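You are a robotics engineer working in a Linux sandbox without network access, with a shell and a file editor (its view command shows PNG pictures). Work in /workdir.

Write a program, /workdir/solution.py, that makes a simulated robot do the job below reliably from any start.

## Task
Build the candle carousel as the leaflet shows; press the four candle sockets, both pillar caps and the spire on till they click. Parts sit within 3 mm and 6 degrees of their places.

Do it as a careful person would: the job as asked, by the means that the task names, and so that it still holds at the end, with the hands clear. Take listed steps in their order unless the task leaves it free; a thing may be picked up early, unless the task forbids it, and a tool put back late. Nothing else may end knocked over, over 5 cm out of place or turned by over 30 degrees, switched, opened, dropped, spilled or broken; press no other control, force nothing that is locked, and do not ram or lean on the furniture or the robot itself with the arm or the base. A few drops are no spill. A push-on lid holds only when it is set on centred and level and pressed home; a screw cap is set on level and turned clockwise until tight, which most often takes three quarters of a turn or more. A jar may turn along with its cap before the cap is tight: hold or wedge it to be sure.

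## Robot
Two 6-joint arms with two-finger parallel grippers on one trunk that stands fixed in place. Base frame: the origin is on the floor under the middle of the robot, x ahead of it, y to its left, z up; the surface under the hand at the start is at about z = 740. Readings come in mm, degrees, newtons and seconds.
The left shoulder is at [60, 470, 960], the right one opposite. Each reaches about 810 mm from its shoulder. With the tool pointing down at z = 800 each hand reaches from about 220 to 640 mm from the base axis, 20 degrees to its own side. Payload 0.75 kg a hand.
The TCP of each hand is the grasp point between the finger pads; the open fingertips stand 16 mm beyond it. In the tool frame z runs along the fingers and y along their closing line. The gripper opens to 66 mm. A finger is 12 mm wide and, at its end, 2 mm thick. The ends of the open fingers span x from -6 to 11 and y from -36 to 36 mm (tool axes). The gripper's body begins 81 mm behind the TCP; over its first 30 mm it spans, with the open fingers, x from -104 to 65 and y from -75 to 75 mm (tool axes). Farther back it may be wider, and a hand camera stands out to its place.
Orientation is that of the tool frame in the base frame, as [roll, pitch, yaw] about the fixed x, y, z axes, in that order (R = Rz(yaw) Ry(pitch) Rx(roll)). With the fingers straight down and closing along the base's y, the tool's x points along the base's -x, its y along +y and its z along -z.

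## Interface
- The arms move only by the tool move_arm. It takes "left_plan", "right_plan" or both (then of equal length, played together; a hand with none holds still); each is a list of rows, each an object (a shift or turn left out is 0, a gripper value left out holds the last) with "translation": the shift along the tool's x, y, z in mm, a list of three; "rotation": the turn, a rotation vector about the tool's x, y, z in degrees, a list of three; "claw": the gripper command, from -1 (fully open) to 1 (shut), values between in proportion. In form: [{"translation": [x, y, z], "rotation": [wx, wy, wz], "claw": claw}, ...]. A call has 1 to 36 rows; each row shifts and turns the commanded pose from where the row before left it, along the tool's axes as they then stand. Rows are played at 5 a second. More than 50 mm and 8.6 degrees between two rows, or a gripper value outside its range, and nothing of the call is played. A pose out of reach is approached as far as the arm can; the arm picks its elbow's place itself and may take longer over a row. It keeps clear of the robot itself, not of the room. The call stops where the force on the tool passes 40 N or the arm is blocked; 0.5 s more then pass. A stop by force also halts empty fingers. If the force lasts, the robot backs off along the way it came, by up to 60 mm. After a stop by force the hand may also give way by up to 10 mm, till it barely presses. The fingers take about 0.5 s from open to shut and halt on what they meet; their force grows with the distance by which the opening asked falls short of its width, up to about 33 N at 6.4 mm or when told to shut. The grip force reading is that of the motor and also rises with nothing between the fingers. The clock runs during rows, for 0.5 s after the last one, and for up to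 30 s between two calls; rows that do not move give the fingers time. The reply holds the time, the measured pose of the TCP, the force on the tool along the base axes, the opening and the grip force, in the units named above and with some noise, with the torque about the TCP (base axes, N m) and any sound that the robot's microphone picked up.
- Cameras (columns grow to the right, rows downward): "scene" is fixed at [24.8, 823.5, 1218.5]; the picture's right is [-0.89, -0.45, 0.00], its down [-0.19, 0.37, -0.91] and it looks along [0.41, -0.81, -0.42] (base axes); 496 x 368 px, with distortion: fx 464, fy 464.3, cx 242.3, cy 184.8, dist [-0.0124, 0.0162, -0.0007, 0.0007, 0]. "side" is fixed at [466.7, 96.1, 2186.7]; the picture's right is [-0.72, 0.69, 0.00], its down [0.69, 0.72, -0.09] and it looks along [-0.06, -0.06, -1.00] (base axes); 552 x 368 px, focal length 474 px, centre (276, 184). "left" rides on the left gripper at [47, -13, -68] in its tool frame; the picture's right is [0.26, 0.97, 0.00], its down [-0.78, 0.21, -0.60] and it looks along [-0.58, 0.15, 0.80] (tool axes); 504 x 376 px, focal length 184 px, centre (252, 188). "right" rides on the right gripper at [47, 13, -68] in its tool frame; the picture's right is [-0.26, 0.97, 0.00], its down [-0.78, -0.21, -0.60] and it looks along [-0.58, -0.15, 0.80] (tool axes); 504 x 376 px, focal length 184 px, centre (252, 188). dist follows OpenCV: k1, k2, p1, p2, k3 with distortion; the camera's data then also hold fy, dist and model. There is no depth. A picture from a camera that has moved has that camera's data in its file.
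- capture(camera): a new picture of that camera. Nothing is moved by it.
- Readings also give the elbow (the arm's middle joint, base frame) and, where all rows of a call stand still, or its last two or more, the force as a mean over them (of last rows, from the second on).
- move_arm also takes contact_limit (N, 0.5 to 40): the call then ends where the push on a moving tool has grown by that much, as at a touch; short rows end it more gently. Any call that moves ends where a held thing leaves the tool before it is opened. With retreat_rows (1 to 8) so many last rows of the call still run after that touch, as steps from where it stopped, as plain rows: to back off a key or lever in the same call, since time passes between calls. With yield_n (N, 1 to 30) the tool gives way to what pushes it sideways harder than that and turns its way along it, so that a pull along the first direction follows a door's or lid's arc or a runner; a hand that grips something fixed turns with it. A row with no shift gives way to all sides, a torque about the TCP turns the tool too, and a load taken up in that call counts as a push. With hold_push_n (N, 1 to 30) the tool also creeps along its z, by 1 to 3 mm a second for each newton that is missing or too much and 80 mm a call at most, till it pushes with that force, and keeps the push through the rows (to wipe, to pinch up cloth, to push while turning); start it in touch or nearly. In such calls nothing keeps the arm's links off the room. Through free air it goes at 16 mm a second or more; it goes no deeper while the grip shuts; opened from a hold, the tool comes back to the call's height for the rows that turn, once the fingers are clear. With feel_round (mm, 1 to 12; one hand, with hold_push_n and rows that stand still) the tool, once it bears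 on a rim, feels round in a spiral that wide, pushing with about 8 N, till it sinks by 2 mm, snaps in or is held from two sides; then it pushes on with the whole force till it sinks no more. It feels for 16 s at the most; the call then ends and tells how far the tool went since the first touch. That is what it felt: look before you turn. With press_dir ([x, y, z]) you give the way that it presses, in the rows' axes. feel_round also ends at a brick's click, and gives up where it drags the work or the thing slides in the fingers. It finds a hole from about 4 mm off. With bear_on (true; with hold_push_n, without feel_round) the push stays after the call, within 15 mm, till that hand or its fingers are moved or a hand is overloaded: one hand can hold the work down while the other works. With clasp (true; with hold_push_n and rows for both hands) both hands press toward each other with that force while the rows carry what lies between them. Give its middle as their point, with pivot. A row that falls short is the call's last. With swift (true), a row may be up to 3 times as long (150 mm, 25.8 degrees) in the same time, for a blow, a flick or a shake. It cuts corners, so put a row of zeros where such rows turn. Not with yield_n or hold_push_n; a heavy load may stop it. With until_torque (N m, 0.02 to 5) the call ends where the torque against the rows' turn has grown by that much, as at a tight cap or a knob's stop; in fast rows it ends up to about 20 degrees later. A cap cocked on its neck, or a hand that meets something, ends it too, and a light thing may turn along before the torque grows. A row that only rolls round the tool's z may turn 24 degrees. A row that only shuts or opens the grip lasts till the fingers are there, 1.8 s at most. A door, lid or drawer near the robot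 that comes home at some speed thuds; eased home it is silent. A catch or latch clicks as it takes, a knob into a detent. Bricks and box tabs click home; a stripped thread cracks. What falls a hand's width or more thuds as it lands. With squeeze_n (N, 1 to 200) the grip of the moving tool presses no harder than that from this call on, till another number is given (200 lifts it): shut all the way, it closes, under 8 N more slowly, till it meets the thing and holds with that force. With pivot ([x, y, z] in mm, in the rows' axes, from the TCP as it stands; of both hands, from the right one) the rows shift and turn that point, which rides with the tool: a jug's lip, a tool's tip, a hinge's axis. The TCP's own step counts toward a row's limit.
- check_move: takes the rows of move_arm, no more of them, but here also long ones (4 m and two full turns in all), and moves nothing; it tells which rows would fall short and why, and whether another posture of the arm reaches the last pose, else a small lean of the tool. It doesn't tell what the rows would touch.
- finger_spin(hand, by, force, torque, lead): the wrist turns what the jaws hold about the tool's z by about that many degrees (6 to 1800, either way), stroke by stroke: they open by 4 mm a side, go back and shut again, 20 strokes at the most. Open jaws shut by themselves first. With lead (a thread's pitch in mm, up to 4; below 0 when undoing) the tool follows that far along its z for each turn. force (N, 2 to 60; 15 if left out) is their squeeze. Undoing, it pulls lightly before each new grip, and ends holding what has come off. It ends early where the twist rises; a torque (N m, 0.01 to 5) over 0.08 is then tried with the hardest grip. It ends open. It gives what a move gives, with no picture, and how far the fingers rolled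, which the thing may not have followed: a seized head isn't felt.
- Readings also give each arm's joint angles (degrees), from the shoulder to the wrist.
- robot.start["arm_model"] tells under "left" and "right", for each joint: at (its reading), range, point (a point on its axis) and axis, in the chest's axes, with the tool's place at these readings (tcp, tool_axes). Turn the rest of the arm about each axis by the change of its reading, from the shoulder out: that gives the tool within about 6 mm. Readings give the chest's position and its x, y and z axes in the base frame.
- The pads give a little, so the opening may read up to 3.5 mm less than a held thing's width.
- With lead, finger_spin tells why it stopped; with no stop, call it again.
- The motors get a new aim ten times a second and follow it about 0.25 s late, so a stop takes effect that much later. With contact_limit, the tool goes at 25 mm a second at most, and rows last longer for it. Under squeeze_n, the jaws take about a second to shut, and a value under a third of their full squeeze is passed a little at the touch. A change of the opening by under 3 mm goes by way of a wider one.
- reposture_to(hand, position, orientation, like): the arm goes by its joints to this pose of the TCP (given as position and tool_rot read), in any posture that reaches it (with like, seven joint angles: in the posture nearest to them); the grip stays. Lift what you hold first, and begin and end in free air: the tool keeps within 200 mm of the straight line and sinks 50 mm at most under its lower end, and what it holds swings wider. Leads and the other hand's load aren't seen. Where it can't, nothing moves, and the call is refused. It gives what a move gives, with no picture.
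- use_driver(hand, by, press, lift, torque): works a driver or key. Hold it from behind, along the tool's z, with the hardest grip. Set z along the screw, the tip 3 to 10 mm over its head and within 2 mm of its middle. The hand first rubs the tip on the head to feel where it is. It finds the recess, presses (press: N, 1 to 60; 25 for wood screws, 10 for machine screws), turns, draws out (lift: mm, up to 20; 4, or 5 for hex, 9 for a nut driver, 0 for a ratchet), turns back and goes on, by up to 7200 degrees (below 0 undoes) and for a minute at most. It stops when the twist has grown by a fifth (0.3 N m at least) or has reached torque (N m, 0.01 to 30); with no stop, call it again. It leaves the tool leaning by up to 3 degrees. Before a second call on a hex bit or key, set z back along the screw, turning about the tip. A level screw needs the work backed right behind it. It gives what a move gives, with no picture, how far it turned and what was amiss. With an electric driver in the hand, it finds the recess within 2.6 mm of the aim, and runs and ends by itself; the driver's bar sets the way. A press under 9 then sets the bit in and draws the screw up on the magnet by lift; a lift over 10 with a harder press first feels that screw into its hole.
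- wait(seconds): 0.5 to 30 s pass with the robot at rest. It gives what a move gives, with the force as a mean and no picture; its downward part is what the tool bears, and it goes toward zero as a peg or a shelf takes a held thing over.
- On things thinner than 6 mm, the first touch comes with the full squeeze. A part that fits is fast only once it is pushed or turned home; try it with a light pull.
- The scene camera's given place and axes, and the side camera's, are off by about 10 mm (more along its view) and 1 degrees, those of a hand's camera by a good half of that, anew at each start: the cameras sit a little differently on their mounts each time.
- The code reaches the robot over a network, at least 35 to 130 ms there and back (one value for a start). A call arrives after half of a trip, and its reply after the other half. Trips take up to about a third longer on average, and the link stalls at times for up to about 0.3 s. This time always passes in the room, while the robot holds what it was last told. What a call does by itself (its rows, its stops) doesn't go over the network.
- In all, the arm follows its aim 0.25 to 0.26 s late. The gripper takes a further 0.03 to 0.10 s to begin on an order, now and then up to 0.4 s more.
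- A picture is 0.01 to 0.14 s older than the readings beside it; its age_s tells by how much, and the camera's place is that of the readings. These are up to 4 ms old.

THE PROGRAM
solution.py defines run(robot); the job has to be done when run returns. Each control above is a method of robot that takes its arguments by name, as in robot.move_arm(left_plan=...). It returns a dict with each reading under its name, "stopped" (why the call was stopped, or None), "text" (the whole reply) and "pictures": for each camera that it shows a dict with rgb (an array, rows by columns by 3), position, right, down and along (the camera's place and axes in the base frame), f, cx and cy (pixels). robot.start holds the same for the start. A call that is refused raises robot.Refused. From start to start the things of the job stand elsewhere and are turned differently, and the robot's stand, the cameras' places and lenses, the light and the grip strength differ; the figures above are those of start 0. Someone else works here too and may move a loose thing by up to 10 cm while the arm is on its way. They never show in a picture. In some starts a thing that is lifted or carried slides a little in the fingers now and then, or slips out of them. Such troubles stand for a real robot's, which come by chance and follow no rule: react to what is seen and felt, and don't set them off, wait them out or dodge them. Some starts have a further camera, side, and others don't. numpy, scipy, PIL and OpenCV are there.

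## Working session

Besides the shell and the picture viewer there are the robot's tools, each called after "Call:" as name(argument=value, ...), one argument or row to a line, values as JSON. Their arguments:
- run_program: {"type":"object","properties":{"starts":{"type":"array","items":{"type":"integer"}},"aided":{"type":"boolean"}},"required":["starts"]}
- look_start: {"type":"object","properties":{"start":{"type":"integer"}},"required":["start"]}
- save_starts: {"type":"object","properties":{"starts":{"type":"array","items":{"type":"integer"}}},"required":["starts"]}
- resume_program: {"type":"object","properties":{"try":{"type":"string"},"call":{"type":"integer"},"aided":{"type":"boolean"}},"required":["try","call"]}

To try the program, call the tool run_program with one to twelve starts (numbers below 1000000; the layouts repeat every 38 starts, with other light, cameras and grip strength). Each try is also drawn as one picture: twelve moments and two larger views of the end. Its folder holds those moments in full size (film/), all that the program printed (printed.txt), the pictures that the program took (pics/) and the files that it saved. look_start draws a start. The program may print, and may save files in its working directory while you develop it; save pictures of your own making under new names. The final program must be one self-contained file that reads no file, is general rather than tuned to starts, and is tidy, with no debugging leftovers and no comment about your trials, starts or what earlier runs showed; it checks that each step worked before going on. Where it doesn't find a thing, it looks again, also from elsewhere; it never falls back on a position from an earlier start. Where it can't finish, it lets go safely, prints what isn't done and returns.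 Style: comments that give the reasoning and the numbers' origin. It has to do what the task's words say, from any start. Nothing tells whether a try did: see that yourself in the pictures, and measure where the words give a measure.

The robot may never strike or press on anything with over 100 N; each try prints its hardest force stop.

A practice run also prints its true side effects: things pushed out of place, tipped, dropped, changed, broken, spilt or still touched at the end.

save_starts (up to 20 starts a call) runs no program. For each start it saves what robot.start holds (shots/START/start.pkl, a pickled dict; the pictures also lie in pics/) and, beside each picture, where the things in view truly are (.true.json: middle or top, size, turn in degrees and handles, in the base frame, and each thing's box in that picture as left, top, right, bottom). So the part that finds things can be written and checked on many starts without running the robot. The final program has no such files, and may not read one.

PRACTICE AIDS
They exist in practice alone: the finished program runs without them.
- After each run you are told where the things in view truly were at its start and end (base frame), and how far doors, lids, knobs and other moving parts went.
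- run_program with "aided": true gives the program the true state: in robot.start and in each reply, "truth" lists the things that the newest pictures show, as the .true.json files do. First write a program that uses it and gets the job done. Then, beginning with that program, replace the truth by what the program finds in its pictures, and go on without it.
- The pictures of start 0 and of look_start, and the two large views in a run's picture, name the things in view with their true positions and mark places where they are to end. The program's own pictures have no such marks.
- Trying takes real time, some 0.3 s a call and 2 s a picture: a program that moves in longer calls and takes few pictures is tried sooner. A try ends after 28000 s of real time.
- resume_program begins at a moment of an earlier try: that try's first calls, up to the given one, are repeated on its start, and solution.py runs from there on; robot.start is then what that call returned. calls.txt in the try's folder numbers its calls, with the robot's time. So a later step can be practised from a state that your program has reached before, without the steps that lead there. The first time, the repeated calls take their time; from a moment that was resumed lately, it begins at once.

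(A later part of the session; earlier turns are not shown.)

```bash
cd /workdir; cat src/p0_head.py src/p1_geometry.py src/p2_arm.py
```

```text
"""Builds the candle carousel."""
import collections
import contextlib
import functools
import itertools
import re

import cv2
import numpy as np
from scipy.sparse.csgraph import dijkstra
from scipy.spatial import ConvexHull
from scipy.spatial.distance import cdist
from scipy.spatial.transform import Rotation

# ---------------------------------------------------------------------------
# Geometry. Poses are 4x4 matrices, lengths are mm, angles are radians unless a
# name says otherwise. Most functions take stacks of poses as well as one.
# ---------------------------------------------------------------------------
DEG = np.pi / 180
UP = np.array([0.0, 0.0, 1.0])
TABLE = 740.0


def norm(v):
    return np.sqrt((np.asarray(v, float) ** 2).sum(-1))


def unit(v):
    return v / np.maximum(norm(v), 1e-9)[..., None]


def wrap(angle, period=2 * np.pi):
    return (angle + period / 2) % period - period / 2


def bearing(v):
    return np.arctan2(v[..., 1], v[..., 0])


def heading(angle):
    return np.stack([np.cos(angle), np.sin(angle), np.zeros_like(angle, float)], -1)


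def shift(v):
    v = np.asarray(v, float)
    pose = np.zeros(v.shape[:-1] + (4, 4)) + np.eye(4)
    pose[..., :3, 3] = v
    return pose


def lift(height):
    return shift(np.multiply.outer(height, UP))


def turn(axis, angle):
    """A turn about the x (0), y (1) or z (2) axis."""
    pose = np.zeros(np.shape(angle) + (4, 4)) + np.eye(4)
    i, j = (axis + 1) % 3, (axis + 2) % 3
    pose[..., i, i] = pose[..., j, j] = np.cos(angle)
    pose[..., j, i] = np.sin(angle)
    pose[..., i, j] = -np.sin(angle)
    return pose


def spin(rotation_vector):
    v = np.asarray(rotation_vector, float)
    pose = np.zeros(v.shape[:-1] + (4, 4)) + np.eye(4)
    matrices = Rotation.from_rotvec(v.reshape(-1, 3)).as_matrix()
    pose[..., :3, :3] = matrices.reshape(v.shape[:-1] + (3, 3))
    return pose


def inverse(pose):
    return np.linalg.inv(pose)


def origin(pose):
    return pose[..., :3, 3]


def carry(pose, points):
    """Points given in a pose's frame, in the frame that the pose is given in."""
    points = np.asarray(points, float)
    if points.ndim == 1:
        return pose[..., :3, :3] @ points + origin(pose)
    return points @ np.swapaxes(pose[..., :3, :3], -1, -2) + origin(pose)[..., None, :]


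def nudged(pose, step):
    """The pose shifted by step[:3] and turned about its origin by step[3:], in base axes."""
    step = np.asarray(step, float)
    moved = spin(step[..., 3:]) @ pose
    moved[..., :3, 3] = origin(pose) + step[..., :3]
    return moved


def step_between(start, end):
    """The step for which nudged(start, step) is end."""
    rotation = Rotation.from_matrix(end[:3, :3] @ start[:3, :3].T)
    return np.r_[origin(end) - origin(start), rotation.as_rotvec()]


def lean(pose):
    return np.arccos(np.clip(pose[..., 2, 2], -1, 1))


def yaw_of(pose):
    return bearing(pose[..., :3, 0])


def standing(position, yaw=0.0):
    return shift(position) @ turn(2, yaw)


def on_table(pose):
    return standing([*origin(pose)[:2], TABLE], yaw_of(pose))


def hand_attitude(yaw, tilt):
    """Fingers down, then tilted forward along yaw; the pads stay upright planes."""
    return turn(2, yaw) @ turn(1, np.pi - np.asarray(tilt))


# ---------------------------------------------------------------------------
# Kinematics. The link lengths are those of robot.start["arm_model"].
# ---------------------------------------------------------------------------
SIDES = {"left": 1, "right": -1}
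UPPER_ARM = np.array([59.55, 0.0, 300.0])
FOREARM = 300.0
HAND_LENGTH = 199.7
JOINT_AXES = (2, 1, 1, 2, 1, 2)
# Narrower than the joints' ranges: the waist keeps the forearm off the trunk, and the elbow
# and the wrist's pitch avoid the stretched positions, where the robot tracks a pose poorly.
JOINT_LOW = np.array([-75, -50, 28, -160, 13, -165]) * DEG
JOINT_HIGH = np.array([75, 69.5, 160, 160, 121, 165]) * DEG


def shoulder(side):
    return np.array([60.0, 470.0 * SIDES[side], 960.0])


def joint_frames(side, q):
    """The frames of the six joints and, last, that of the tool."""
    q = np.asarray(q, float)
    links = (0 * UP, UPPER_ARM, FOREARM * UP, 0 * UP, 0 * UP, HAND_LENGTH * UP)
    pose, frames = shift(shoulder(side)), []
    for j, (axis, link) in enumerate(zip(JOINT_AXES, links)):
        frames.append(pose @ turn(axis, q[..., j]))
        pose = frames[-1] @ shift(link)
    return frames + [pose]


def forward(side, q):
    return joint_frames(side, q)[-1]


def jacobian(side, q, point):
    """How a point that rides with the tool shifts, and the tool turns, with each joint."""
    frames = joint_frames(side, q)
    axes = np.array([frame[:3, axis] for frame, axis in zip(frames, JOINT_AXES)])
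    levers = point - np.array([origin(frame) for frame in frames[:6]])
    return np.c_[np.cross(axes, levers), axes].T


def backward(side, pose):
    """Joint angles for a tool pose, elbow up. Out of reach, the elbow comes out stretched."""
    wrist = origin(pose) - HAND_LENGTH * pose[..., :3, 2] - shoulder(side)
    upper, crook = norm(UPPER_ARM), np.arctan2(UPPER_ARM[0], UPPER_ARM[2])
    cosine = (norm(wrist) ** 2 - upper ** 2 - FOREARM ** 2) / (2 * upper * FOREARM)
    bend = np.arccos(np.clip(cosine, -1, 1))
    waist = bearing(wrist)
    pitch = (np.arctan2(norm(wrist[..., :2]), wrist[..., 2]) - crook
             - np.arctan2(FOREARM * np.sin(bend), upper + FOREARM * np.cos(bend)))
    m = turn(1, -(pitch + bend + crook)) @ turn(2, -waist) @ pose
    return np.stack([waist, pitch, bend + crook, np.arctan2(m[..., 1, 2], m[..., 0, 2]),
                     lean(m), np.arctan2(m[..., 2, 1], -m[..., 2, 0])], -1)


def joint_room(q):
    """How far the tightest joint is from its limit; negative where it is beyond."""
    return np.minimum(q - JOINT_LOW, JOINT_HIGH - q).min(-1)



# ---------------------------------------------------------------------------
# One arm. Its readings are off by a fixed angle in each joint, and each joint is
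# a soft spring with dry friction, so all aims are worked out joint by joint.
# ---------------------------------------------------------------------------
# Joint springs in N mm per radian. They give the 0.15 N/mm sideways and 0.7 N/mm
# downwards with which the tool yields.
STIFFNESS = np.array([43, 265, 227, 78, 37, 10.4]) * 1000
# The share of the way to its aim that a joint at rest creeps during one call.
CREEP = np.array([0.2, 0.02, 0.25, 0.05, 0.3, 0.3])
# Each call lands about 0.55 mm off along each axis; these six shifts have that spread.
SCATTER = 0.95 * np.r_[np.eye(3), -np.eye(3)]
# The ends of the shoulder's and the wrist pitch's ranges; the robot cuts a call short at an aim beyond.
HIGHEST_AIM = np.array([np.inf, 69.9, np.inf, np.inf, 125.9, np.inf]) * DEG
FULL_OPENING = 66
ROWS_PER_CALL = 36


class Trouble(Exception):
    """A step did not work out; the caller may look again and retry."""


class GiveUp(Exception):
    """The job cannot be finished."""


class Lost(Trouble):
    """A thing is not where it was thought to be."""

    def __init__(self, thing):
        super().__init__(f"the {thing.shape.name} is not where it was")
        self.thing = thing


def shoulder_load(q):
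    return max(np.sin(q[1] + 0.2), -0.3)


def sag(q):
    """How far gravity takes each joint beyond its aim."""
    return np.array([0, 0.58 + 0.88 * shoulder_load(q), 0.45, 0, 0.1, 0]) * DEG


def slack(q):
    """How far friction lets each joint stay behind, either way."""
    return np.array([0.15, 0.58 + 0.48 * shoulder_load(q), 0.45, 0.17, 0.25, 0.17]) * DEG


class Arm:
    def __init__(self, robot, side, arms):
        self.robot, self.side, self.arms = robot, side, arms
        self.errors = np.zeros(12)  # six joint offsets, then the camera's shift and turn
        self.way = np.ones(6)       # the direction in which each joint last moved
        self.bias = np.zeros(6)     # what sag() lacks in the present posture
        self.held = None
        self.grip = None            # pose of the held thing in the tool's frame
        self.clicked = False
        self.read(robot.start)
        self.aim = self.reading - sag(self.q)

    @property
    def q(self):
        return self.reading + self.errors[:6]

    @property
    def pose(self):
        return forward(self.side, self.q)

    @property
    def pull(self):
        """How far each joint would move on if it had no friction and touched nothing."""
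        return self.aim + sag(self.q) + self.bias - self.reading

    def mirrored(self, angles):
        """The robot counts its three roll joints the other way round on the left."""
        return angles * np.where(np.array(JOINT_AXES) == 2, -SIDES[self.side], 1)

    def read(self, reply):
        """Takes over a reply. The tool's place refines the joint angles, rounded to 0.1 degree."""
        q = self.mirrored(np.delete(reply[self.side + "_joint angles"], 2) * DEG)
        rotation = Rotation.from_euler("xyz", reply[self.side + "_tool_rot"], degrees=True)
        told = shift(reply[self.side + "_position"]) @ spin(rotation.as_rotvec())
        noise = np.r_[[0.08] * 3, [0.06 * DEG] * 3, [0.03 * DEG] * 6]
        slopes = np.r_[jacobian(self.side, q, origin(told)), np.eye(6)]
        misses = np.r_[step_between(forward(self.side, q), told), np.zeros(6)]
        self.reading = q + np.linalg.lstsq(slopes / noise[:, None], misses / noise, rcond=None)[0]
        self.opening, self.force = reply[self.side + "_grip_width"], norm(reply[self.side + "_force"])

    def command(self, control, **arguments):
        """Calls one of the robot's controls. The idle arm is read too, since it creeps."""
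        reply = control(**arguments)
        for arm in self.arms:
            arm.read(reply)
        for sound in re.findall(r"snap|click|pop", str(reply.get("heard"))):
            self.clicked = sound != "pop"  # a pop is a click that has come undone
        return reply

    def anchor(self):
        """Rows are relative, so this tells the robot our aim outright: stay where you are."""
        aim = self.reading - sag(self.q)
        pose = forward(self.side, aim)
        with contextlib.suppress(self.robot.Refused):
            self.command(self.robot.reposture_to, hand=self.side, position=origin(pose).tolist(),
                         orientation=Rotation.from_matrix(pose[:3, :3]).as_euler("xyz", degrees=True).tolist(),
                         like=np.insert(self.mirrored(aim) / DEG, 2, 0).tolist())
            self.aim, self.bias = aim, np.zeros(6)

    def play(self, aims, openings=()):
        """Sends joint aims as rows, one each where the rows' size limits allow."""
        rows, marks = [], [self.aim]
        for aim in np.minimum(aims, HIGHEST_AIM):
            stride = step_between(forward(self.side, marks[-1]), forward(self.side, aim))
            count = int(max(norm(stride[:3]) / 44, norm(stride[3:]) / (7.5 * DEG))) + 1
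            marks.extend(np.linspace(marks[-1], aim, count + 1)[1:])
        poses = forward(self.side, marks)
        for before, after in zip(poses, poses[1:]):
            step = step_between(np.eye(4), inverse(before) @ after)
            rows.append({"translation": step[:3].tolist(), "rotation": (step[3:] / DEG).tolist()})
        for row, width in zip(rows, openings):
            row["claw"] = float(np.clip(1 - 2 * width / FULL_OPENING, -1, 1))
        for first in range(0, len(rows), ROWS_PER_CALL):
            plan = rows[first:first + ROWS_PER_CALL]
            stopped = self.command(self.robot.move_arm, **{self.side + "_plan": plan})["stopped"]
            self.aim = marks[first + len(plan)]
            # The hardest press winds a joint up by 7 degrees; more means that rows were cut short.
            if stopped or (abs(self.pull) > slack(self.q) + 8 * DEG).any():
                for arm in self.arms:  # a stop makes the robot aim both arms where they are
                    arm.aim = arm.reading
                    arm.anchor()
                raise Trouble(f"the {self.side} arm did not get there: {stopped or 'it fell short'}")

    def follow(self, path):
        """Moves through true joint angles, taking up each joint's slack where it reverses."""
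        aims, last = [], self.q
        for q in path:
            moving = abs(q - last) > 0.04 * DEG
            self.way = np.where(moving, np.sign(q - last), self.way)
            last = np.where(moving, q, last)
            aims.append(q - self.errors[:6] - sag(q) + self.way * slack(q))
        self.play(aims + aims[-1:])
        self.bias += self.way * slack(self.q) - self.pull

    def line_to(self, goal, stride, start=None):
        """Joint angles along a straight line, about stride mm apart, easing in and out."""
        start = self.pose if start is None else start
        step = step_between(start, goal)
        count = int((norm(step[:3]) + 150 * norm(step[3:])) / stride) + 2
        shares = (1 - np.cos(np.linspace(0, np.pi, count + 1)[1:])) / 2
        return backward(self.side, nudged(start, shares[:, None] * step))

    def set_opening(self, width, rows=1):
        """Moves the fingers alone, spread over so many rows."""
        self.play([self.aim] * (rows + 2), np.linspace(self.opening, width, rows + 1)[1:])

    def inch(self, point, target, free=True):
        """One small pure shift that, in free air, should bring a point of the tool to a target.

        A row that turns the tool lands a few tenths of a degree off, a pure shift does not.
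        The shift is picked by predicting which joints it will carry out of their slack.
        """
        want, before, play = target - carry(self.pose, point), self.reading, slack(self.q)
        per_mm = inverse(jacobian(self.side, self.aim, origin(forward(self.side, self.aim))))[:, :3]
        effect = jacobian(self.side, self.q, carry(self.pose, point))[:3]
        step = want
        for span in (10, 4, 1.6, 0.6, 0.2):
            steps = step + span * box_corners(*[np.linspace(-1, 1, 11)] * 3)
            pulls = self.pull + (steps[:, None] + SCATTER) @ per_mm.T
            misses = np.clip(CREEP * pulls, pulls - play, pulls + play) @ effect.T - want
            costs = (norm(misses * [1, 1, 0.5]) ** 2).mean(1) + (0.08 * norm(steps - want)) ** 2
            step = steps[costs.argmin()]
        shares = np.linspace(0, 1, int(norm(step) / 3) + 3)[1:, None]
        self.play(backward(self.side, shift(shares * step) @ forward(self.side, self.aim)))
        moved = abs(self.reading - before) > 0.06 * DEG + CREEP * play
        self.way = np.where(moved, np.sign(self.reading - before), self.way)
        if free:  # a joint that has moved is at one end of its slack, and no joint is beyond an end
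            self.bias += 0.6 * (np.where(moved, self.way * play, self.pull.clip(-play, play)) - self.pull)
        miss = target - carry(self.pose, point)
        TRACE("    inch", self.side, "want", want, "step", step, "miss", miss)
        return miss

    def settle(self, point, target, tolerance):
        """Inches till a point of the tool is over its target and about level with it."""
        miss = target - carry(self.pose, point)
        for widening in np.linspace(1, 1.8, 8):
            if norm(miss * [1, 1, 0.5]) < tolerance * widening:
                break
            miss = self.inch(point, target)
        return miss

    def winding(self, point, push):
        """How far the joints' aims have to lead for a point of the tool to push with a force vector."""
        return push @ jacobian(self.side, self.q, carry(self.pose, point))[:3] / STIFFNESS

    def press(self, point, force, track, sway):
        """Bears down by so many N more at a point of the tool, keeping it plumb under the pose track.

        Winding up each joint's spring, unlike a deeper aim, does not also bend the wrist.
        Then it sways out and in once by so many N, which frees a part that has cocked.
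        """
        astray = self.q - backward(self.side, lift(origin(self.pose - track)[2]) @ track)
        sways = np.outer(sway * np.sin(np.linspace(0, 2 * np.pi, 9 if sway else 1)), heading(self.q[0]))
        aims = self.aim + self.winding(point, sways - force * UP) - 0.8 * astray
        self.play([(self.aim + aims[0]) / 2, *aims])

    def stir(self, point, force):
        """Bears down at a point of the tool with a push that swings twice round the vertical.

        A part that friction holds on a hole's chamfer slides in once the push leans that way.
        The shoulder and the elbow keep their slack taken up; the light joints do the swinging.
        """
        play = slack(self.q) * [0, 1, 1, 0, 0, 0]
        pushes = force * (0.3 * heading(self.q[0] + np.linspace(np.pi, 5 * np.pi, 13)) - UP)
        aims = self.aim - self.pull + self.pull.clip(-play, play) + self.winding(point, pushes)
        self.play([(self.aim + aims[0]) / 2, *aims, (self.aim + aims[-1]) / 2, self.aim])

    def relax(self):
        """Takes all push off the joints without moving them."""
        self.bias = np.zeros(6)
        self.play(np.linspace(self.aim, self.aim - self.pull, 4)[1:])
```

```bash
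cd /workdir && grep -n "#11[3-9]\|#12[0-9]\|#13[0-9]" runs/020_start191/trace.txt | head -3; awk '/#112 /{f=1} f{print} /#143 /{exit}' runs/020_start191/trace.txt | cut -c1-170 | grep -v "^  #" | head -70; cat runs/020_start191/printed.txt
```

```text
744:  #113 left
752:  #114 left
753:  #115 right
   carrier [-0.1 -0.7 -1.0 -0.4 0.5 -0.6] 0.90
   measure candle 0.50 [0.3 -0.2 -0.6] 0.84
  travel left [347.3 308.6 823.0] gap 12.96 miss [-0.8 0.7 0.2 0.2 0.2 -0.3]
   measure candle 0.48 [-0.8 0.3 1.3] 0.91
   measure candle 0.48 [0.3 -0.0 -0.1] 0.90
    inch left want [-0.6 0.6 -3.8] step [0.9 -1.0 -2.9] miss [-0.2 0.2 -0.4]
  shut 11.80 moved [0.1 0.1 -0.3]
  travel left [328.9 49.2 845.2] gap 14.01 miss [0.3 -0.9 2.2 0.1 0.2 -0.3]
  viewpoint right 3.68 248.50 0.00
  travel right [314.5 -77.5 886.1] gap 25.03 miss [-0.1 0.7 1.1 0.0 0.1 -0.0]
   carrier [-0.6 -0.3 0.5 -0.2 0.1 -0.1] 0.88
   trials [29.3 33.1 27.6 32.0 32.4 30.3 21.6 20.4 21.2 12.8 11.3 10.2]
   gauge 0.33 [69.8 74.8] off [33.3 -4.2 36.8] lean 39.65 [-1.5 -6.1 -4.3 -7.7 -38.5 1.1]
TROUBLE the candle has shifted in the fingers
  travel right [380.0 -470.0 1000.0] gap 23.89 miss [-0.5 -0.1 -2.3 0.1 0.3 -0.3]
  travel left [326.6 42.6 838.8] gap 11.33 miss [0.4 1.0 1.0 0.2 -0.2 -0.1]
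  viewpoint right 4.47 276.46 0.00
  travel right [450.3 -54.6 922.7] gap 28.58 miss [-0.8 -1.1 0.5 0.0 0.1 0.0]
   carrier [-0.3 0.2 0.4 -0.2 0.3 -0.1] 0.84
   trials [46.4]
   gauge 0.46 [77.2 58.8] off [-0.8 -1.9 0.7] lean 2.21 [-13.1 1.0 16.5 -2.7 -0.4 -0.2]
   carrier [0.3 0.0 0.2 -0.2 0.2 0.1] 0.83
   trials [36.1]
   gauge 0.36 [64.1 75.6] off [-1.8 1.3 12.0] lean 1.50 [-5.5 1.1 9.6 0.1 -1.5 -0.1]
   carrier [-0.0 -0.1 -0.0 -0.2 0.2 0.1] 0.80
   trials [30.7]
   gauge 0.31 [71.0 79.1] off [-0.5 -3.5 27.7] lean 0.39 [0.4 0.4 -4.2 0.4 0.3 -0.4]
    inch left want [0.5 3.5 -7.7] step [2.9 3.9 -5.4] miss [-0.7 -0.6 0.1]
    inch left want [-0.7 -0.6 0.1] step [-2.6 -2.5 0.9] miss [-0.3 -1.0 -0.2]
    inch left want [-0.3 -1.0 -0.2] step [0.5 -1.1 0.5] miss [-0.5 0.6 -0.4]
   carrier [0.0 -0.0 -0.2 -0.2 0.2 0.0] 0.82
   trials [31.6]
   gauge 0.32 [67.4 82.5] off [-1.2 -2.0 14.2] lean 2.73 [-2.9 0.9 6.2 -0.6 -3.0 0.2]
   carrier [-0.1 0.1 -0.2 -0.2 0.3 -0.0] 0.82
   trials [27.4 1.4 7.2 8.8 17.4 22.9 32.3 32.0 38.4 28.7 37.8 26.6]
   gauge 0.38 [42.5 74.5] off [11.7 17.2 22.5] lean 15.56 [-2.1 4.0 3.9 5.5 13.8 5.1]
TROUBLE the candle is not seen in the fingers
  travel right [380.0 -470.0 1000.0] gap 29.50 miss [-0.0 -0.3 -0.3 0.0 0.1 -0.2]
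  travel left [320.5 58.9 872.6] gap 6.77 miss [-2.2 -0.8 1.1 -0.2 0.4 -0.3]
  viewpoint right 3.57 209.74 0.00
  travel right [291.6 -54.4 871.6] gap 32.93 miss [-1.3 -1.8 -0.9 -0.4 0.1 0.0]
   carrier [-0.3 -0.2 0.2 -0.2 -0.0 0.3] 0.85
   trials [32.1]
   gauge 0.32 [58.7 77.7] off [0.9 -3.5 34.5] lean 4.49 [8.1 -1.5 -9.5 2.4 4.3 -0.4]
   carrier [0.3 -0.2 -0.3 -0.3 -0.0 0.1] 0.85
   trials [48.0]
   gauge 0.48 [63.7 75.7] off [-0.1 -5.0 16.6] lean 1.43 [-1.2 0.2 6.7 2.3 0.8 -1.5]
   carrier [0.1 0.3 -0.1 -0.3 -0.0 -0.0] 0.86
   trials [45.3]
   gauge 0.45 [62.5 73.2] off [0.3 -3.9 31.2] lean 0.67 [7.4 -2.0 -3.5 -1.2 1.0 1.6]
    inch left want [-0.3 3.9 -11.2] step [-0.1 4.3 -11.5] miss [1.2 0.9 -0.3]
    inch left want [1.2 0.9 -0.3] step [1.1 -0.2 1.6] miss [1.1 0.7 -0.0]
    inch left want [1.1 0.7 -0.0] step [2.6 -2.5 2.6] miss [-0.3 -0.0 0.3]
   carrier [-0.1 0.2 -0.0 -0.1 0.1 -0.2] 0.86
   trials [44.2]
   gauge 0.44 [37.4 72.2] off [-0.7 -0.8 13.5] lean 4.42 [-4.0 -3.0 4.4 -2.0 1.0 -3.4]
TROUBLE the candle is not seen in the fingers
  travel right [380.0 -470.0 1000.0] gap 31.77 miss [1.1 0.0 0.1 -0.1 -0.1 -0.0]
  travel left [442.4 359.5 823.5] gap 17.00 miss [-1.0 -0.6 0.6 -0.0 0.3 -0.1]
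    inch left want [-2.1 -0.6 -4.0] step [-2.4 -1.8 -4.3] miss [-0.4 -0.3 -0.1]
    inch left want [-0.4 -0.3 -1.8] step [0.0 -0.2 -1.2] miss [0.1 -0.2 -0.4]
    inch left want [0.1 -0.2 -2.1] step [-0.8 -0.1 -2.3] miss [0.4 -0.2 0.2]
    inch left want [0.4 -0.2 -1.7] step [4.3 0.2 1.3] miss [0.3 -0.1 -0.1]
    inch left want [0.3 -0.1 -1.8] step [-2.6 0.1 -4.2] miss [-0.5 0.1 -0.5]
    inch left want [-0.5 0.1 -2.2] step [-0.2 0.6 -2.2] miss [0.4 -0.2 0.3]
  lowered 4.62 of 0 [-0.4 0.2 -4.6] False 1.60
STATE 715 t 1283.60 real 1276.03 cpu 57.40
MOVE candle left cost 2.13 tilt 12 [439.3 344.7 740.0] [325.9 49.7 776.1] final
  viewpoint left 1.62 155.62 0.00
  travel left [431.6 369.0 852.9] gap 20.43 miss [0.5 0.1 -0.1 -0.2 0.0 -0.0]
```

```bash
cd /workdir && cat dev/show.py | head -30; python dev/show.py 020_start191 candle 90 115 117 121 125 127 133; cat runs/020_start191/printed.txt | head
```

```text
"""show.py RUN NAME HALF pics... : crops around the held (or the named, nearest to the gripper) thing with the model drawn"""
import sys; sys.path.insert(0,'/workdir/dev')
from lab import *
L=load(sys.argv[1]); name=sys.argv[2]; half=float(sys.argv[3]); ims=[]; N=[int(n) for n in sys.argv[4:]]
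for n in N:
    e=L[n]; v=vw(e); T=things_of(e); tips=[origin(forward(s,e['reading'][s]+e['errors'][s][:6])) for s in SIDES]
    t=min([t for t in T if name in t.shape.name],key=lambda t:min(norm(t.middle-p) for p in tips))
    c=carry(t.pose,float(os.environ.get('Z',0))*UP)
    ims.append(draw(v,[] if os.environ.get('BARE') else [t]+[o for o in T if o is not t and norm((o.middle-c)[:2])<90],T,size=int(os.environ.get('S',320)),around=c,half=half*v.focal/norm(c-origin(v.pose)),text='%d %s'%(n,e['h'])))
sheet(ims,min(len(N),int(os.environ.get('C',4))))
```

View /workdir/tmp/a.png

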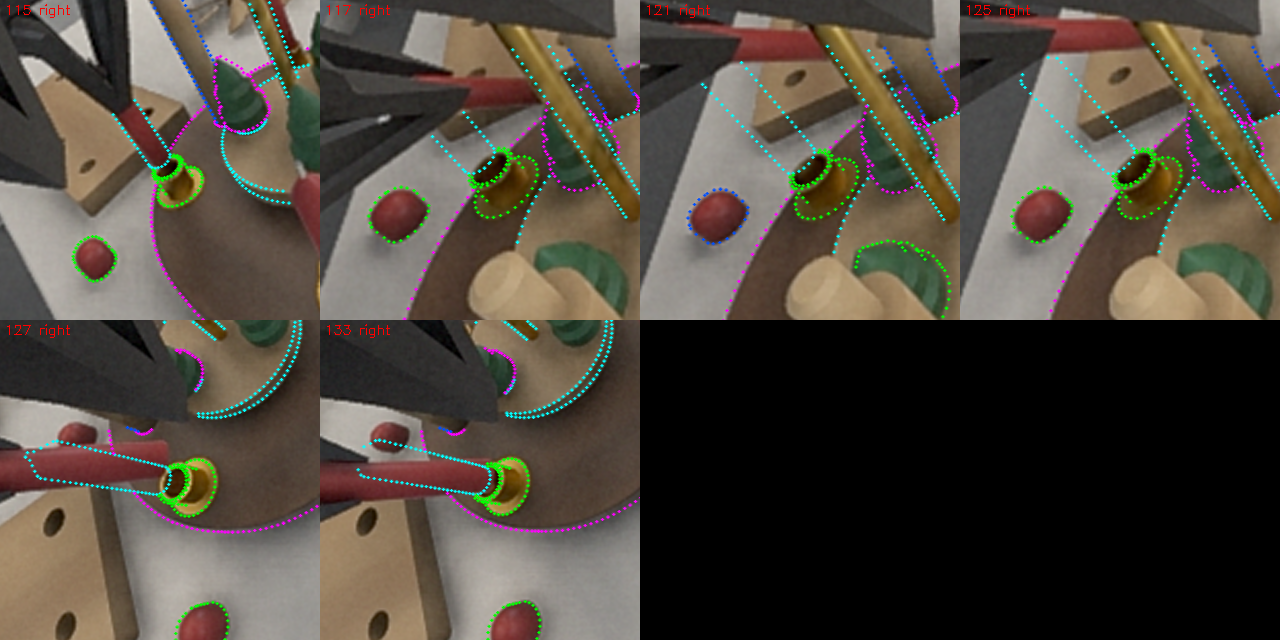

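```bash
cd /workdir && cat src/p8_handling.py
```

```text
# ---------------------------------------------------------------------------
# Handling: taking a part and putting it somewhere.
# ---------------------------------------------------------------------------
PINCH = np.array([2.5, 0.0, 8.0])  # the middle of the pads' ends, in the tool's frame
FINGERTIPS = box_corners((-1, 7), [0], [16])
TILTS = np.array([0, 12, 22, 30, 36, 40, 43, 46, 50, 55, 62]) * DEG
FALLEN_TILTS = np.array([-70, -54, -46, -38, 70, 80, 92, 106, 122]) * DEG  # only for a part on its side
FINGER_ROOM = 16  # how much wider than a part the fingers come and go
HOVER = 9.0       # a part is lined up this far over the mouth that it is to enter

# width: between the pads. pinches: where on the part, the best first; the fingertips end
# about 9 mm lower. depth: from the first entry till home. clicks: has to be pressed home.
Handling = collections.namedtuple("Handling", "width pinches depth clicks")
HANDLING = {
    SOCKET: Handling(18, [(0, 0, 22.5)], 8, True),
    BUSH: Handling(20, [(0, 0, 22)], 10, False),
    TURNTABLE: Handling(8, [(0, 0, 125), (0, 0, 143)], 11, False),
    TREE: Handling(20.7, [(0, 0, 33)], 6, False),
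    PILLAR: Handling(15.8, [(0, 0, 90), (0, 0, 120)], 13, False),
    CANDLE: Handling(12.8, [(0, 0, 52)], 15, False),
    BAR: Handling(21.5, [(-22, 0, 11.5), (22, 0, 11.5)], 18, False),
    CAP: Handling(19.7, [(0, 0, 13.5)], 8, True),
    FAN: Handling(23.8, [(0, 0, 29)], 40, False),
    SPIRE: Handling(13.8, [(0, 0, 14.5)], 8, True),
}


class Seat:
    """Where a part is to go: in by a mouth, given in its hosts' frames, and down by depth.

    The cross bar has two hosts, which also set its yaw, and gets to them via an entry on the
    spindle. A spot on the table has no host, and a part may lie there, tipped by an angle.
    """

    def __init__(self, hosts, mouth, depth, yaw=None, tip=0.0):
        self.hosts, self.local, self.depth = hosts, np.array(mouth, float), depth
        self.given_yaw, self.tip, self.entry = yaw, tip, self

    def __eq__(self, other):
        return bool(other) and (self.hosts, *self.local, self.depth) == (other.hosts, *other.local, other.depth)

    @property
    def mouth(self):
        return np.mean([carry(host.pose, self.local) for host in self.hosts] or [self.local], axis=0)

    @property
    def yaw(self):
        if len(self.hosts) == 2:
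            return bearing(carry(self.hosts[0].pose - self.hosts[1].pose, self.local))
        return self.given_yaw

    @property
    def home(self):
        return self.mouth - self.depth * UP

    def poses(self):
        """The poses that a part may have once it is home."""
        yaws = np.arange(0, 360, 10 if self.yaw is None else 360 if self.tip else 180) * DEG + (self.yaw or 0)
        return standing(self.home, yaws) @ turn(1, self.tip)

    def rises(self):
        """Heights over home, up to that from which the part comes straight down."""
        top = self.entry.mouth[2] - self.home[2] + HOVER + 8
        return np.linspace(0, top, 2 + int(top / 25))


def has_fallen(thing):
    return lean(thing.pose) > 25 * DEG


def grasps(part):
    """Ways to hold a part, as (cost, the tool's pose in its frame).

    Some tilt lets the hand's camera see under the part; a lot makes the wrist yield.
    """
    return [(0.4 * rank + (abs(tilt) / (26 * DEG) - 1) ** 2, shift(pinch) @ hand_attitude(0, tilt) @ shift(-PINCH))
            for tilt in (np.r_[TILTS, FALLEN_TILTS] if has_fallen(part) else TILTS)
            for rank, pinch in enumerate(HANDLING[part.shape].pinches)]


def like_poses(part):
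    """The poses that look the same to the fingers as the part's own, with the pads upright."""
    if part.shape is BAR:
        return part.pose @ turn(2, np.r_[0, np.pi])
    if not has_fallen(part):
        return part.pose @ turn(2, np.arange(0, 360, 10) * DEG)
    return standing(origin(part.pose), bearing(part.pose[:3, 2])) @ turn(1, lean(part.pose)) @ turn(2, np.r_[0, np.pi])


def carrier_of(thing):
    return carrier_of(thing.support) if thing.support else thing


def costs_of(ways):
    return np.array([cost for cost, _ in ways])


class Handler(Bench):
    def ways(self, arm, shape, poses, hands, rises, obstacles, costs=0.0):
        """Per pose of the hand on a shape, the best (cost, tool pose) for holding it at one of the poses."""
        space = Space(arm.side, HANDLING[shape].width + FINGER_ROOM, obstacles)
        ground, found = carry(poses[0], shape.skin)[:, 2].min(), []
        for hand in hands:
            digging = ground + 2 - carry(poses @ hand, FINGERTIPS)[..., 2].min(-1)
            found.append(space.best(lift(digging.clip(0)) @ poses @ hand, costs, rises))
        return found

    def ways_to_take(self, arm, part, hands, things=None):
        obstacles = [thing for thing in things or self.things if thing is not part]
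        rises, poses = part.seat.rises() if part.seat else (0, 15, 30), like_poses(part)
        # At the very end of the reach the pads may stop 4 mm short of the part's middle.
        return self.ways(arm, part.shape, np.r_[poses, poses @ shift([-4, 0, 0])], hands, rises, obstacles,
                         np.repeat([0, 8], len(poses)))

    def relocate(self, thing, pose):
        """Notes a thing's new pose; its riders go along."""
        change = pose @ inverse(thing.pose)
        for moved in [thing] + riders(thing, self.things):
            moved.pose = change @ moved.pose

    def measure(self, thing, views, spread):
        """Looks for a thing within spread mm of where it was and fits it; false if it is not there."""
        twist, before = (thing.shape.symmetry or 0) / 2, thing.pose
        probe = Thing(thing.shape, thing.pose)
        score = search(probe, views, [other for other in self.things if other is not thing],
                       [spread, spread, 1, 0, 0, spread * DEG * has_fallen(thing)], min(twist, spread * DEG),
                       thing.shape.middle)
        self.relocate(thing, probe.pose)
        leaning = 2 * DEG if thing.support else 0.3 * DEG
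        turns = [4 * DEG] * 3 if lean(before) > 8 * DEG else [leaning, leaning, 0.1 * twist]
        doubt = probe.pose, 0 * UP, [spread / 3, spread / 3, 1.5, *turns]
        (confirmed,), _ = fit({thing: doubt}, views, self.things, (5, 3, 2, 1.5))
        TRACE("   measure", thing.shape.name, score, origin(thing.pose - before), confirmed)
        # Faint edges will do where the thing turns up just where it was expected.
        if score > 0.8 * LEAST_SCORE and confirmed > (0.5 if norm(origin(thing.pose - before)) > 1.5 else 0.35):
            return True
        self.relocate(thing, before)
        return False

    def measure_twist(self, thing, views):
        """The turntable and the fan spin freely; this finds how far one has turned, with any trees on it."""
        twists = np.linspace(-0.5, 0.5, 61) * thing.shape.symmetry
        changes = thing.pose @ turn(2, twists) @ inverse(thing.pose)
        scores = scorer(thing, views, self.things)(thing.pose + 0 * changes, twists) - 0.04 * abs(twists)
        for tree in riders(thing, [other for other in self.things if other.shape is TREE]):
            poses = shift(origin(changes @ tree.pose - tree.pose)) @ tree.pose
            scores += scorer(tree, views, self.things)(poses, 0 * twists)
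        self.relocate(thing, changes[scores.argmax()] @ thing.pose)

    def measure_carrier(self, carrier, views):
        """Fits the base or a rack, with all that it carries, as one body; false if it is not there."""
        self.relocate(carrier, on_table(carrier.pose))
        for part in riders(carrier, self.things):
            if part.built:
                self.relocate(part, standing(part.seat.home, yaw_of(part.pose)))
        before = carrier.pose
        doubt = before, 18 * UP, [4, 4, 2, 0.3 * DEG, 0.3 * DEG, 2 * DEG]
        for reaches in ((6, 4), (12, 8, 5, 3), (2,)):
            fit({carrier: doubt}, views, self.things, reaches, (1.5, 0.25), whole=True)
            for part in riders(carrier, self.things):
                if part.shape in (TURNTABLE, FAN):
                    self.measure_twist(part, views)
            (confirmed,), _ = fit({carrier: doubt}, views, self.things, (3, 2), (1.5, 0.25), whole=True)
            TRACE("   carrier", step_between(before, carrier.pose) * [1, 1, 1, 57, 57, 57], confirmed)
            if confirmed > 0.5:
                return True
            self.relocate(carrier, before)
            for view in views:
                view.recalibrate()
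        return False

    def inspect(self, arm, thing, pose):
        """Measures a thing from near the tool pose that is to take it. Returns the view."""
        def detour(_, postures):
            return norm((postures - backward(arm.side, pose)) * JOINT_LEVERS) / 100

        points = carry(thing.pose, thing.shape.skin[::len(thing.shape.skin) // 15] * [0.7, 0.7, 1])
        view = self.look_from(arm, self.viewpoint(arm, points, 150 + 0.6 * thing.shape.size, detour, spare=30))
        # In one picture, a carrier tells how far off a slender part is better than the part itself.
        carried = thing.support and self.measure_carrier(carrier_of(thing), [view])
        if not (carried and self.measure(thing, [view], 2) or self.measure(thing, [view], 10)):
            raise Lost(thing)
        return view

    def grab(self, arm, part, pose, earlier):
        """Shuts the fingers on a part, at a tool pose that moves along with the last look at it."""
        width = HANDLING[part.shape].width
        pinched = carry(inverse(part.pose) @ pose, PINCH)
        arm.set_opening(width + FINGER_ROOM)
        self.travel(arm, lift(22.0) @ pose, 8)
        view = self.picture(arm)
        # The new picture has to show it on its own: the part may have been moved since the earlier one.
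        if not (self.measure(part, [view], 9) and self.measure(part, [view, earlier], 6)):
            raise Lost(part)
        target = carry(part.pose, pinched)
        arm.follow(arm.line_to(shift(target + 4 * UP - carry(pose, PINCH)) @ pose, 4))
        if norm(carry(arm.pose, PINCH) - target) > 9 or norm(arm.settle(PINCH, target, 1)) > 3.5:
            raise Trouble(f"the fingers do not get round the {part.shape.name}")
        arm.set_opening(0, 5)
        if arm.opening > width:  # the fingers may be late
            arm.set_opening(0)
        TRACE("  shut", arm.opening, "moved", carry(arm.pose, PINCH) - target)
        if not width - 4.5 < arm.opening < width + 2:
            raise Trouble(f"the fingers missed the {part.shape.name}")
        arm.grip = inverse(arm.pose) @ part.pose
        arm.grip[1, 3] -= carry(arm.grip, pinched)[1]  # the pads centre it

    def take(self, arm, part, hand):
        view = self.inspect(arm, part, self.ways_to_take(arm, part, [hand])[0][1])
        (_, pose), = self.ways_to_take(arm, part, [hand])
        if pose is None:
            raise Trouble(f"the {part.shape.name} cannot be taken as planned")
        self.grab(arm, part, pose, view)
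        height = part.seat.rises()[-1] if part.seat else 28
        part.haunts = [(part.pose, part.support, part.seat)] if part.support else []
        arm.held, arm.clicked, part.support, part.seat = part, False, None, None
        self.rise(arm, height)
        self.check_grip(arm)

    def check_grip(self, arm):
        """Fingers that have shut further than any part is wide have lost theirs."""
        part = arm.held
        part.pose = arm.pose @ arm.grip
        if arm.opening < 2.5:
            arm.held = arm.grip = None
            self.things.remove(part)
            raise Lost(part)

    def rise(self, arm, height):
        arm.follow(arm.line_to(lift(float(height)) @ arm.pose, 4))

    def let_go(self, arm, shape):
        """Slackens, opens and lifts the fingers off a part."""
        arm.relax()
        if arm.held:
            arm.held.pose = arm.pose @ arm.grip
        arm.held = arm.grip = None
        arm.set_opening(HANDLING[shape].width + FINGER_ROOM, 4)
        self.rise(arm, 25)

    def watch(self, observer, seat):
        """Puts the free hand's camera where it sees the mouth from the side, low down."""
        holder = self.other(observer)
        own_eye = origin(camera_pose(holder.side, holder.reading, holder.errors))

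        def wish(eyes, postures):
            rays = unit(eyes - seat.mouth)
            in_line = np.cos(bearing(rays) - bearing(own_eye - seat.mouth))
            way = norm((postures - observer.q) * JOINT_LEVERS)
            return 3 * in_line ** 8 + 0.6 * (1 - in_line ** 2) ** 4 + 6 * (rays[:, 2] - 0.45) ** 2 + way / 600

        mouths = [carry(host.pose, seat.local) for host in seat.hosts]
        points = np.concatenate([mouth + ring(6, z, 4) for mouth in mouths for z in (1, HOVER, HOVER + 10)])
        self.travel(observer, self.viewpoint(observer, points, 150, wish, 22), first=False)
        if observer.opening < FULL_OPENING - 3:
            observer.set_opening(FULL_OPENING)

    def gauge(self, arm, part, seat):
        """Measures the carousel and a part at its seat, from both hands at once.

        Returns how much of the part was confirmed (0 to 1).
        """
        views = [self.picture(arm), self.picture(self.other(arm))]
        if not self.measure_carrier(self.base, views):
            raise Lost(self.base)
        pinched = carry(inverse(arm.grip), PINCH) if arm.held else 0 * UP
        spread = np.r_[[3] * 3, [4 * DEG] * 3]
        score = search(part, views, self.things, spread, pivot=pinched)
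        if arm.held:  # it may have slid down between the pads or, if it rates poorly, swung round between them
            score = search(part, views, self.things, [0, 0, 12, 0, 0, 0], count=80)
            swings = turn(1, np.arange(-40, 41, 8) * DEG)
            starts = arm.pose @ shift(PINCH) @ swings @ shift(-PINCH) @ arm.grip if score < 0.3 else ()
            spread[:3] = 9
        else:  # it may lean far over in its hole
            starts = shift(seat.home + 2 * UP) @ spin(ring(15 * DEG, 0, 10)) @ turn(2, yaw_of(part.pose))
        trials, others = [(score, part.pose)], [thing for thing in self.things if thing is not part]
        for start in starts:
            probe = Thing(part.shape, start)
            rating = search(probe, views, others, spread, pivot=pinched, count=1500 if arm.held else 300)
            trials.append((rating - 0.04, probe.pose))
        TRACE("   trials", np.array([100 * trial[0] for trial in trials]))
        score, part.pose = max(trials, key=lambda trial: trial[0])
        doubts = {part: (part.pose, pinched, [3, 3, 3, 5 * DEG, 5 * DEG, 5 * DEG * bool(part.shape.symmetry)])}
        for host in seat.hosts:  # the holes leave the parts about 1 mm of play
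            twist = 20 * DEG * bool(host.shape.symmetry)
            doubts[host] = host.pose, 0 * UP, [0.7, 0.7, 0.5, 0.5 * DEG, 0.5 * DEG, twist]
        confirmed, _ = fit(doubts, views, self.things, (4, 3, 2, 1.5))
        TRACE("   gauge", score, confirmed * 100, "off", origin(part.pose) - seat.home, "lean", lean(part.pose) / DEG, arm.held and step_between(arm.grip @ shift(pinched), inverse(arm.pose) @ part.pose @ shift(pinched)) * [1, 1, 1, 57, 57, 57])
        return confirmed[0]

    def line_up(self, arm, seat):
        """Brings the held part upright over the mouth, by what both cameras show."""
        part = arm.held
        for attempt in range(6):
            self.check_grip(arm)
            if self.gauge(arm, part, seat) < 0.45:
                raise Trouble(f"the {part.shape.name} is not seen in the fingers")
            arm.grip = inverse(arm.pose) @ part.pose
            skew = 0 if seat.yaw is None else wrap(seat.yaw - yaw_of(part.pose), np.pi)
            goal = standing(seat.mouth + HOVER * UP, yaw_of(part.pose) + skew)
            miss = origin(goal - part.pose)
            if max(lean(part.pose), 3 * abs(skew)) > (1.7 + 0.3 * attempt) * DEG or miss[2] > HOVER - 2.5:
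                goal = lift(float(attempt)) @ goal @ inverse(arm.grip)  # a loaded arm tends to end low
                path = np.r_[arm.line_to(lift(6.0) @ goal, 4), arm.line_to(goal, 3, lift(6.0) @ goal)]
                if joint_room(path).min() < -8 * DEG or lean(part.pose) > 10 * DEG:
                    raise Trouble(f"the {part.shape.name} has shifted in the fingers")
                arm.follow(path)
                continue
            arm.settle(origin(arm.grip), origin(goal) - max(miss[2], HOVER - 5) * UP, 0.7)
            if norm(miss[:2]) < 3:  # so short a shift can be trusted to the joints' readings
                return
        raise Trouble(f"the {part.shape.name} does not line up")

    def lower(self, arm, mouth, depth, gently=False):
        """Feels the held part down through a mouth till it stops. Returns how far it has sunk.

        It has stopped when it stays behind its aim: by 2.5 mm (about 4 N) where it may meet
        the rim or the bottom, and by twice that elsewhere. Gently lowered, it is left to
        sink the last millimetre by itself.
        """
        foot, stirred = origin(arm.grip), False
        mouth = mouth - 0.6 * heading(arm.q[0])  # a sinking hand drifts so far away from its shoulder
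        aimed = sunk = mouth[2] - carry(arm.pose, foot)[2]
        while sunk < (depth - 1.5 if gently else depth + 4):
            aimed = max(aimed, sunk) + (1.7 if -6 < sunk < 3 or sunk > depth - 5 else 4)
            arm.inch(foot, mouth - aimed * UP, aimed < -1)
            before, sunk = sunk, mouth[2] - carry(arm.pose, foot)[2]
            wary = sunk < before + 0.5 and (-1.2 < sunk < 3 or sunk > depth - 1.2)
            if aimed - sunk > (2.5 if wary else 5):
                if stirred or not -0.5 < sunk < min(3.5, depth - 2.5):
                    break
                TRACE("  stir", carry(arm.pose, foot) - mouth)
                arm.stir(foot, 2 if gently else 5)
                stirred, sunk = True, mouth[2] - carry(arm.pose, foot)[2]
                TRACE("  stirred", carry(arm.pose, foot) - mouth)
                if aimed - sunk > 2.5:
                    break
        TRACE("  lowered", sunk, "of", depth, carry(arm.pose, foot) - mouth, arm.clicked, arm.force)
        return sunk

    def press_home(self, arm, mouth):
        """Presses the held part down by 3 N more at a time till it clicks. Returns how far it has sunk."""
        foot = origin(arm.grip)
        track = shift((mouth - carry(arm.pose, foot)) * [0.7, 0.7, 0]) @ arm.pose
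        for stage in range(8):
            flush = arm.clicked  # the click may come a millimetre early, so one more press follows it
            arm.press(PINCH, 3, track, 0.5 if stage and not flush else 0)
            sunk = mouth[2] - carry(arm.pose, foot)[2]
            TRACE("  press", stage, carry(arm.pose, foot) - mouth, arm.clicked, arm.force)
            on_rim = stage > 0 and sunk < 1.5 and not arm.clicked
            if flush or on_rim or arm.force > 31:  # at a reading of 40 N the robot would stop and back off
                break
        return sunk

    def insert(self, arm, seat, clicks):
        """Gets the held part so far into a seat that it cannot come out by itself."""
        for attempt in range(4):
            self.line_up(arm, seat)
            # Later attempts scatter a little, in case the pictures mislead in the same way each time.
            mouth = seat.mouth + self.random.normal(0, 0.25 * attempt, 3) * [1, 1, 0]
            upright = arm.pose
            # A push on a tree would tip the turntable and leave the tree askew.
            sunk = self.lower(arm, mouth, seat.depth, gently=arm.held.shape is TREE)
            if clicks and sunk > -0.5:
                sunk = self.press_home(arm, mouth)
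            if arm.clicked or sunk > max(seat.depth - 4, 3):
                return
            arm.relax()
            above = shift(seat.mouth + (HOVER + 5) * UP - carry(upright, origin(arm.grip))) @ upright
            arm.follow([*arm.line_to(above, 4), *arm.line_to(lift(-5.0) @ above, 3, above)])
        raise Trouble(f"the {arm.held.shape.name} does not go in")

    def way_to_put(self, arm, seat):
        """(cost, tool pose) for putting the held part in a seat, as it sits in the fingers."""
        space = Space(arm.side, HANDLING[arm.held.shape].width + FINGER_ROOM,
                      [thing for thing in self.things if thing is not arm.held])
        facing = turn(2, bearing(inverse(arm.grip)[:3, 1]) - np.pi / 2)
        poses = np.concatenate([seat.poses() @ turn(2, half) @ inverse(facing) for half in (0, np.pi)]
                               if seat.tip else [seat.poses()])
        return space.best(poses @ inverse(arm.grip), rise=seat.rises(), least=1)

    def put(self, arm, seat, clicks=False):
        """Brings the held part to a seat and lets go of it there."""
        part, pose = arm.held, self.way_to_put(arm, seat)[1]
        if pose is None:
            raise Trouble(f"the {part.shape.name} cannot be put down as it is held")
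        if seat.hosts:
            support = self.base if part.shape is BAR else seat.hosts[0]
            part.haunts.append((standing(seat.home, yaw_of(pose @ arm.grip)), support, seat))
        self.travel(arm, shift(seat.entry.mouth + HOVER * UP - seat.home) @ pose, 8)
        self.check_grip(arm)
        if seat.entry is not seat:
            self.watch(self.other(arm), seat.entry)
            self.insert(arm, seat.entry, False)
        if seat.hosts:
            self.watch(self.other(arm), seat)
            try:
                self.insert(arm, seat, clicks)
            except Trouble:
                if not arm.clicked:  # after a click, lifting the part would lift the carousel
                    raise
            _, part.support, part.seat = part.haunts[-1]
        else:
            self.lower(arm, seat.mouth, 0)
        part.haunts = []
        self.let_go(arm, part.shape)
        if not (seat.hosts or seat.tip):
            part.pose = on_table(part.pose)

    def press_again(self, arm, part):
        """Grips a part that sits in its seat without a click anew and higher up, and presses."""
        self.watch(self.other(arm), part.seat)
        if self.gauge(arm, part, part.seat) < 0.6 or norm((origin(part.pose) - part.seat.home)[:2]) > 4:
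            raise Lost(part)
        costs, hands = zip(*grasps(part))
        ways = self.ways_to_take(arm, part, hands)
        pose = ways[np.argmin(costs + costs_of(ways))][1]
        if pose is not None:
            self.grab(arm, part, lift(1.5) @ pose, self.picture(self.other(arm)))
            self.press_home(arm, part.seat.mouth)
            self.let_go(arm, part.shape)

    def sits_right(self, arm, part):
        """Whether the pictures show a part within the task's 3 mm and 6 degrees of its place."""
        released = part.pose
        for look in range(2):
            if look:
                self.watch(self.other(arm), part.seat)
            part.pose = released if look else standing(part.seat.home, yaw_of(released))
            if self.gauge(arm, part, part.seat) < 0.6:
                part.pose = released
                continue
            off = np.maximum(origin(part.pose) - part.seat.home, [-np.inf, -np.inf, 0])  # it cannot be too deep
            if max(norm(off) / 3, lean(part.pose) / (6 * DEG)) < 1 + part.doubted / 4:
                return True
        part.doubted += 1  # if it looks no better when put in anew, the pictures are likelier at fault
        return False
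```

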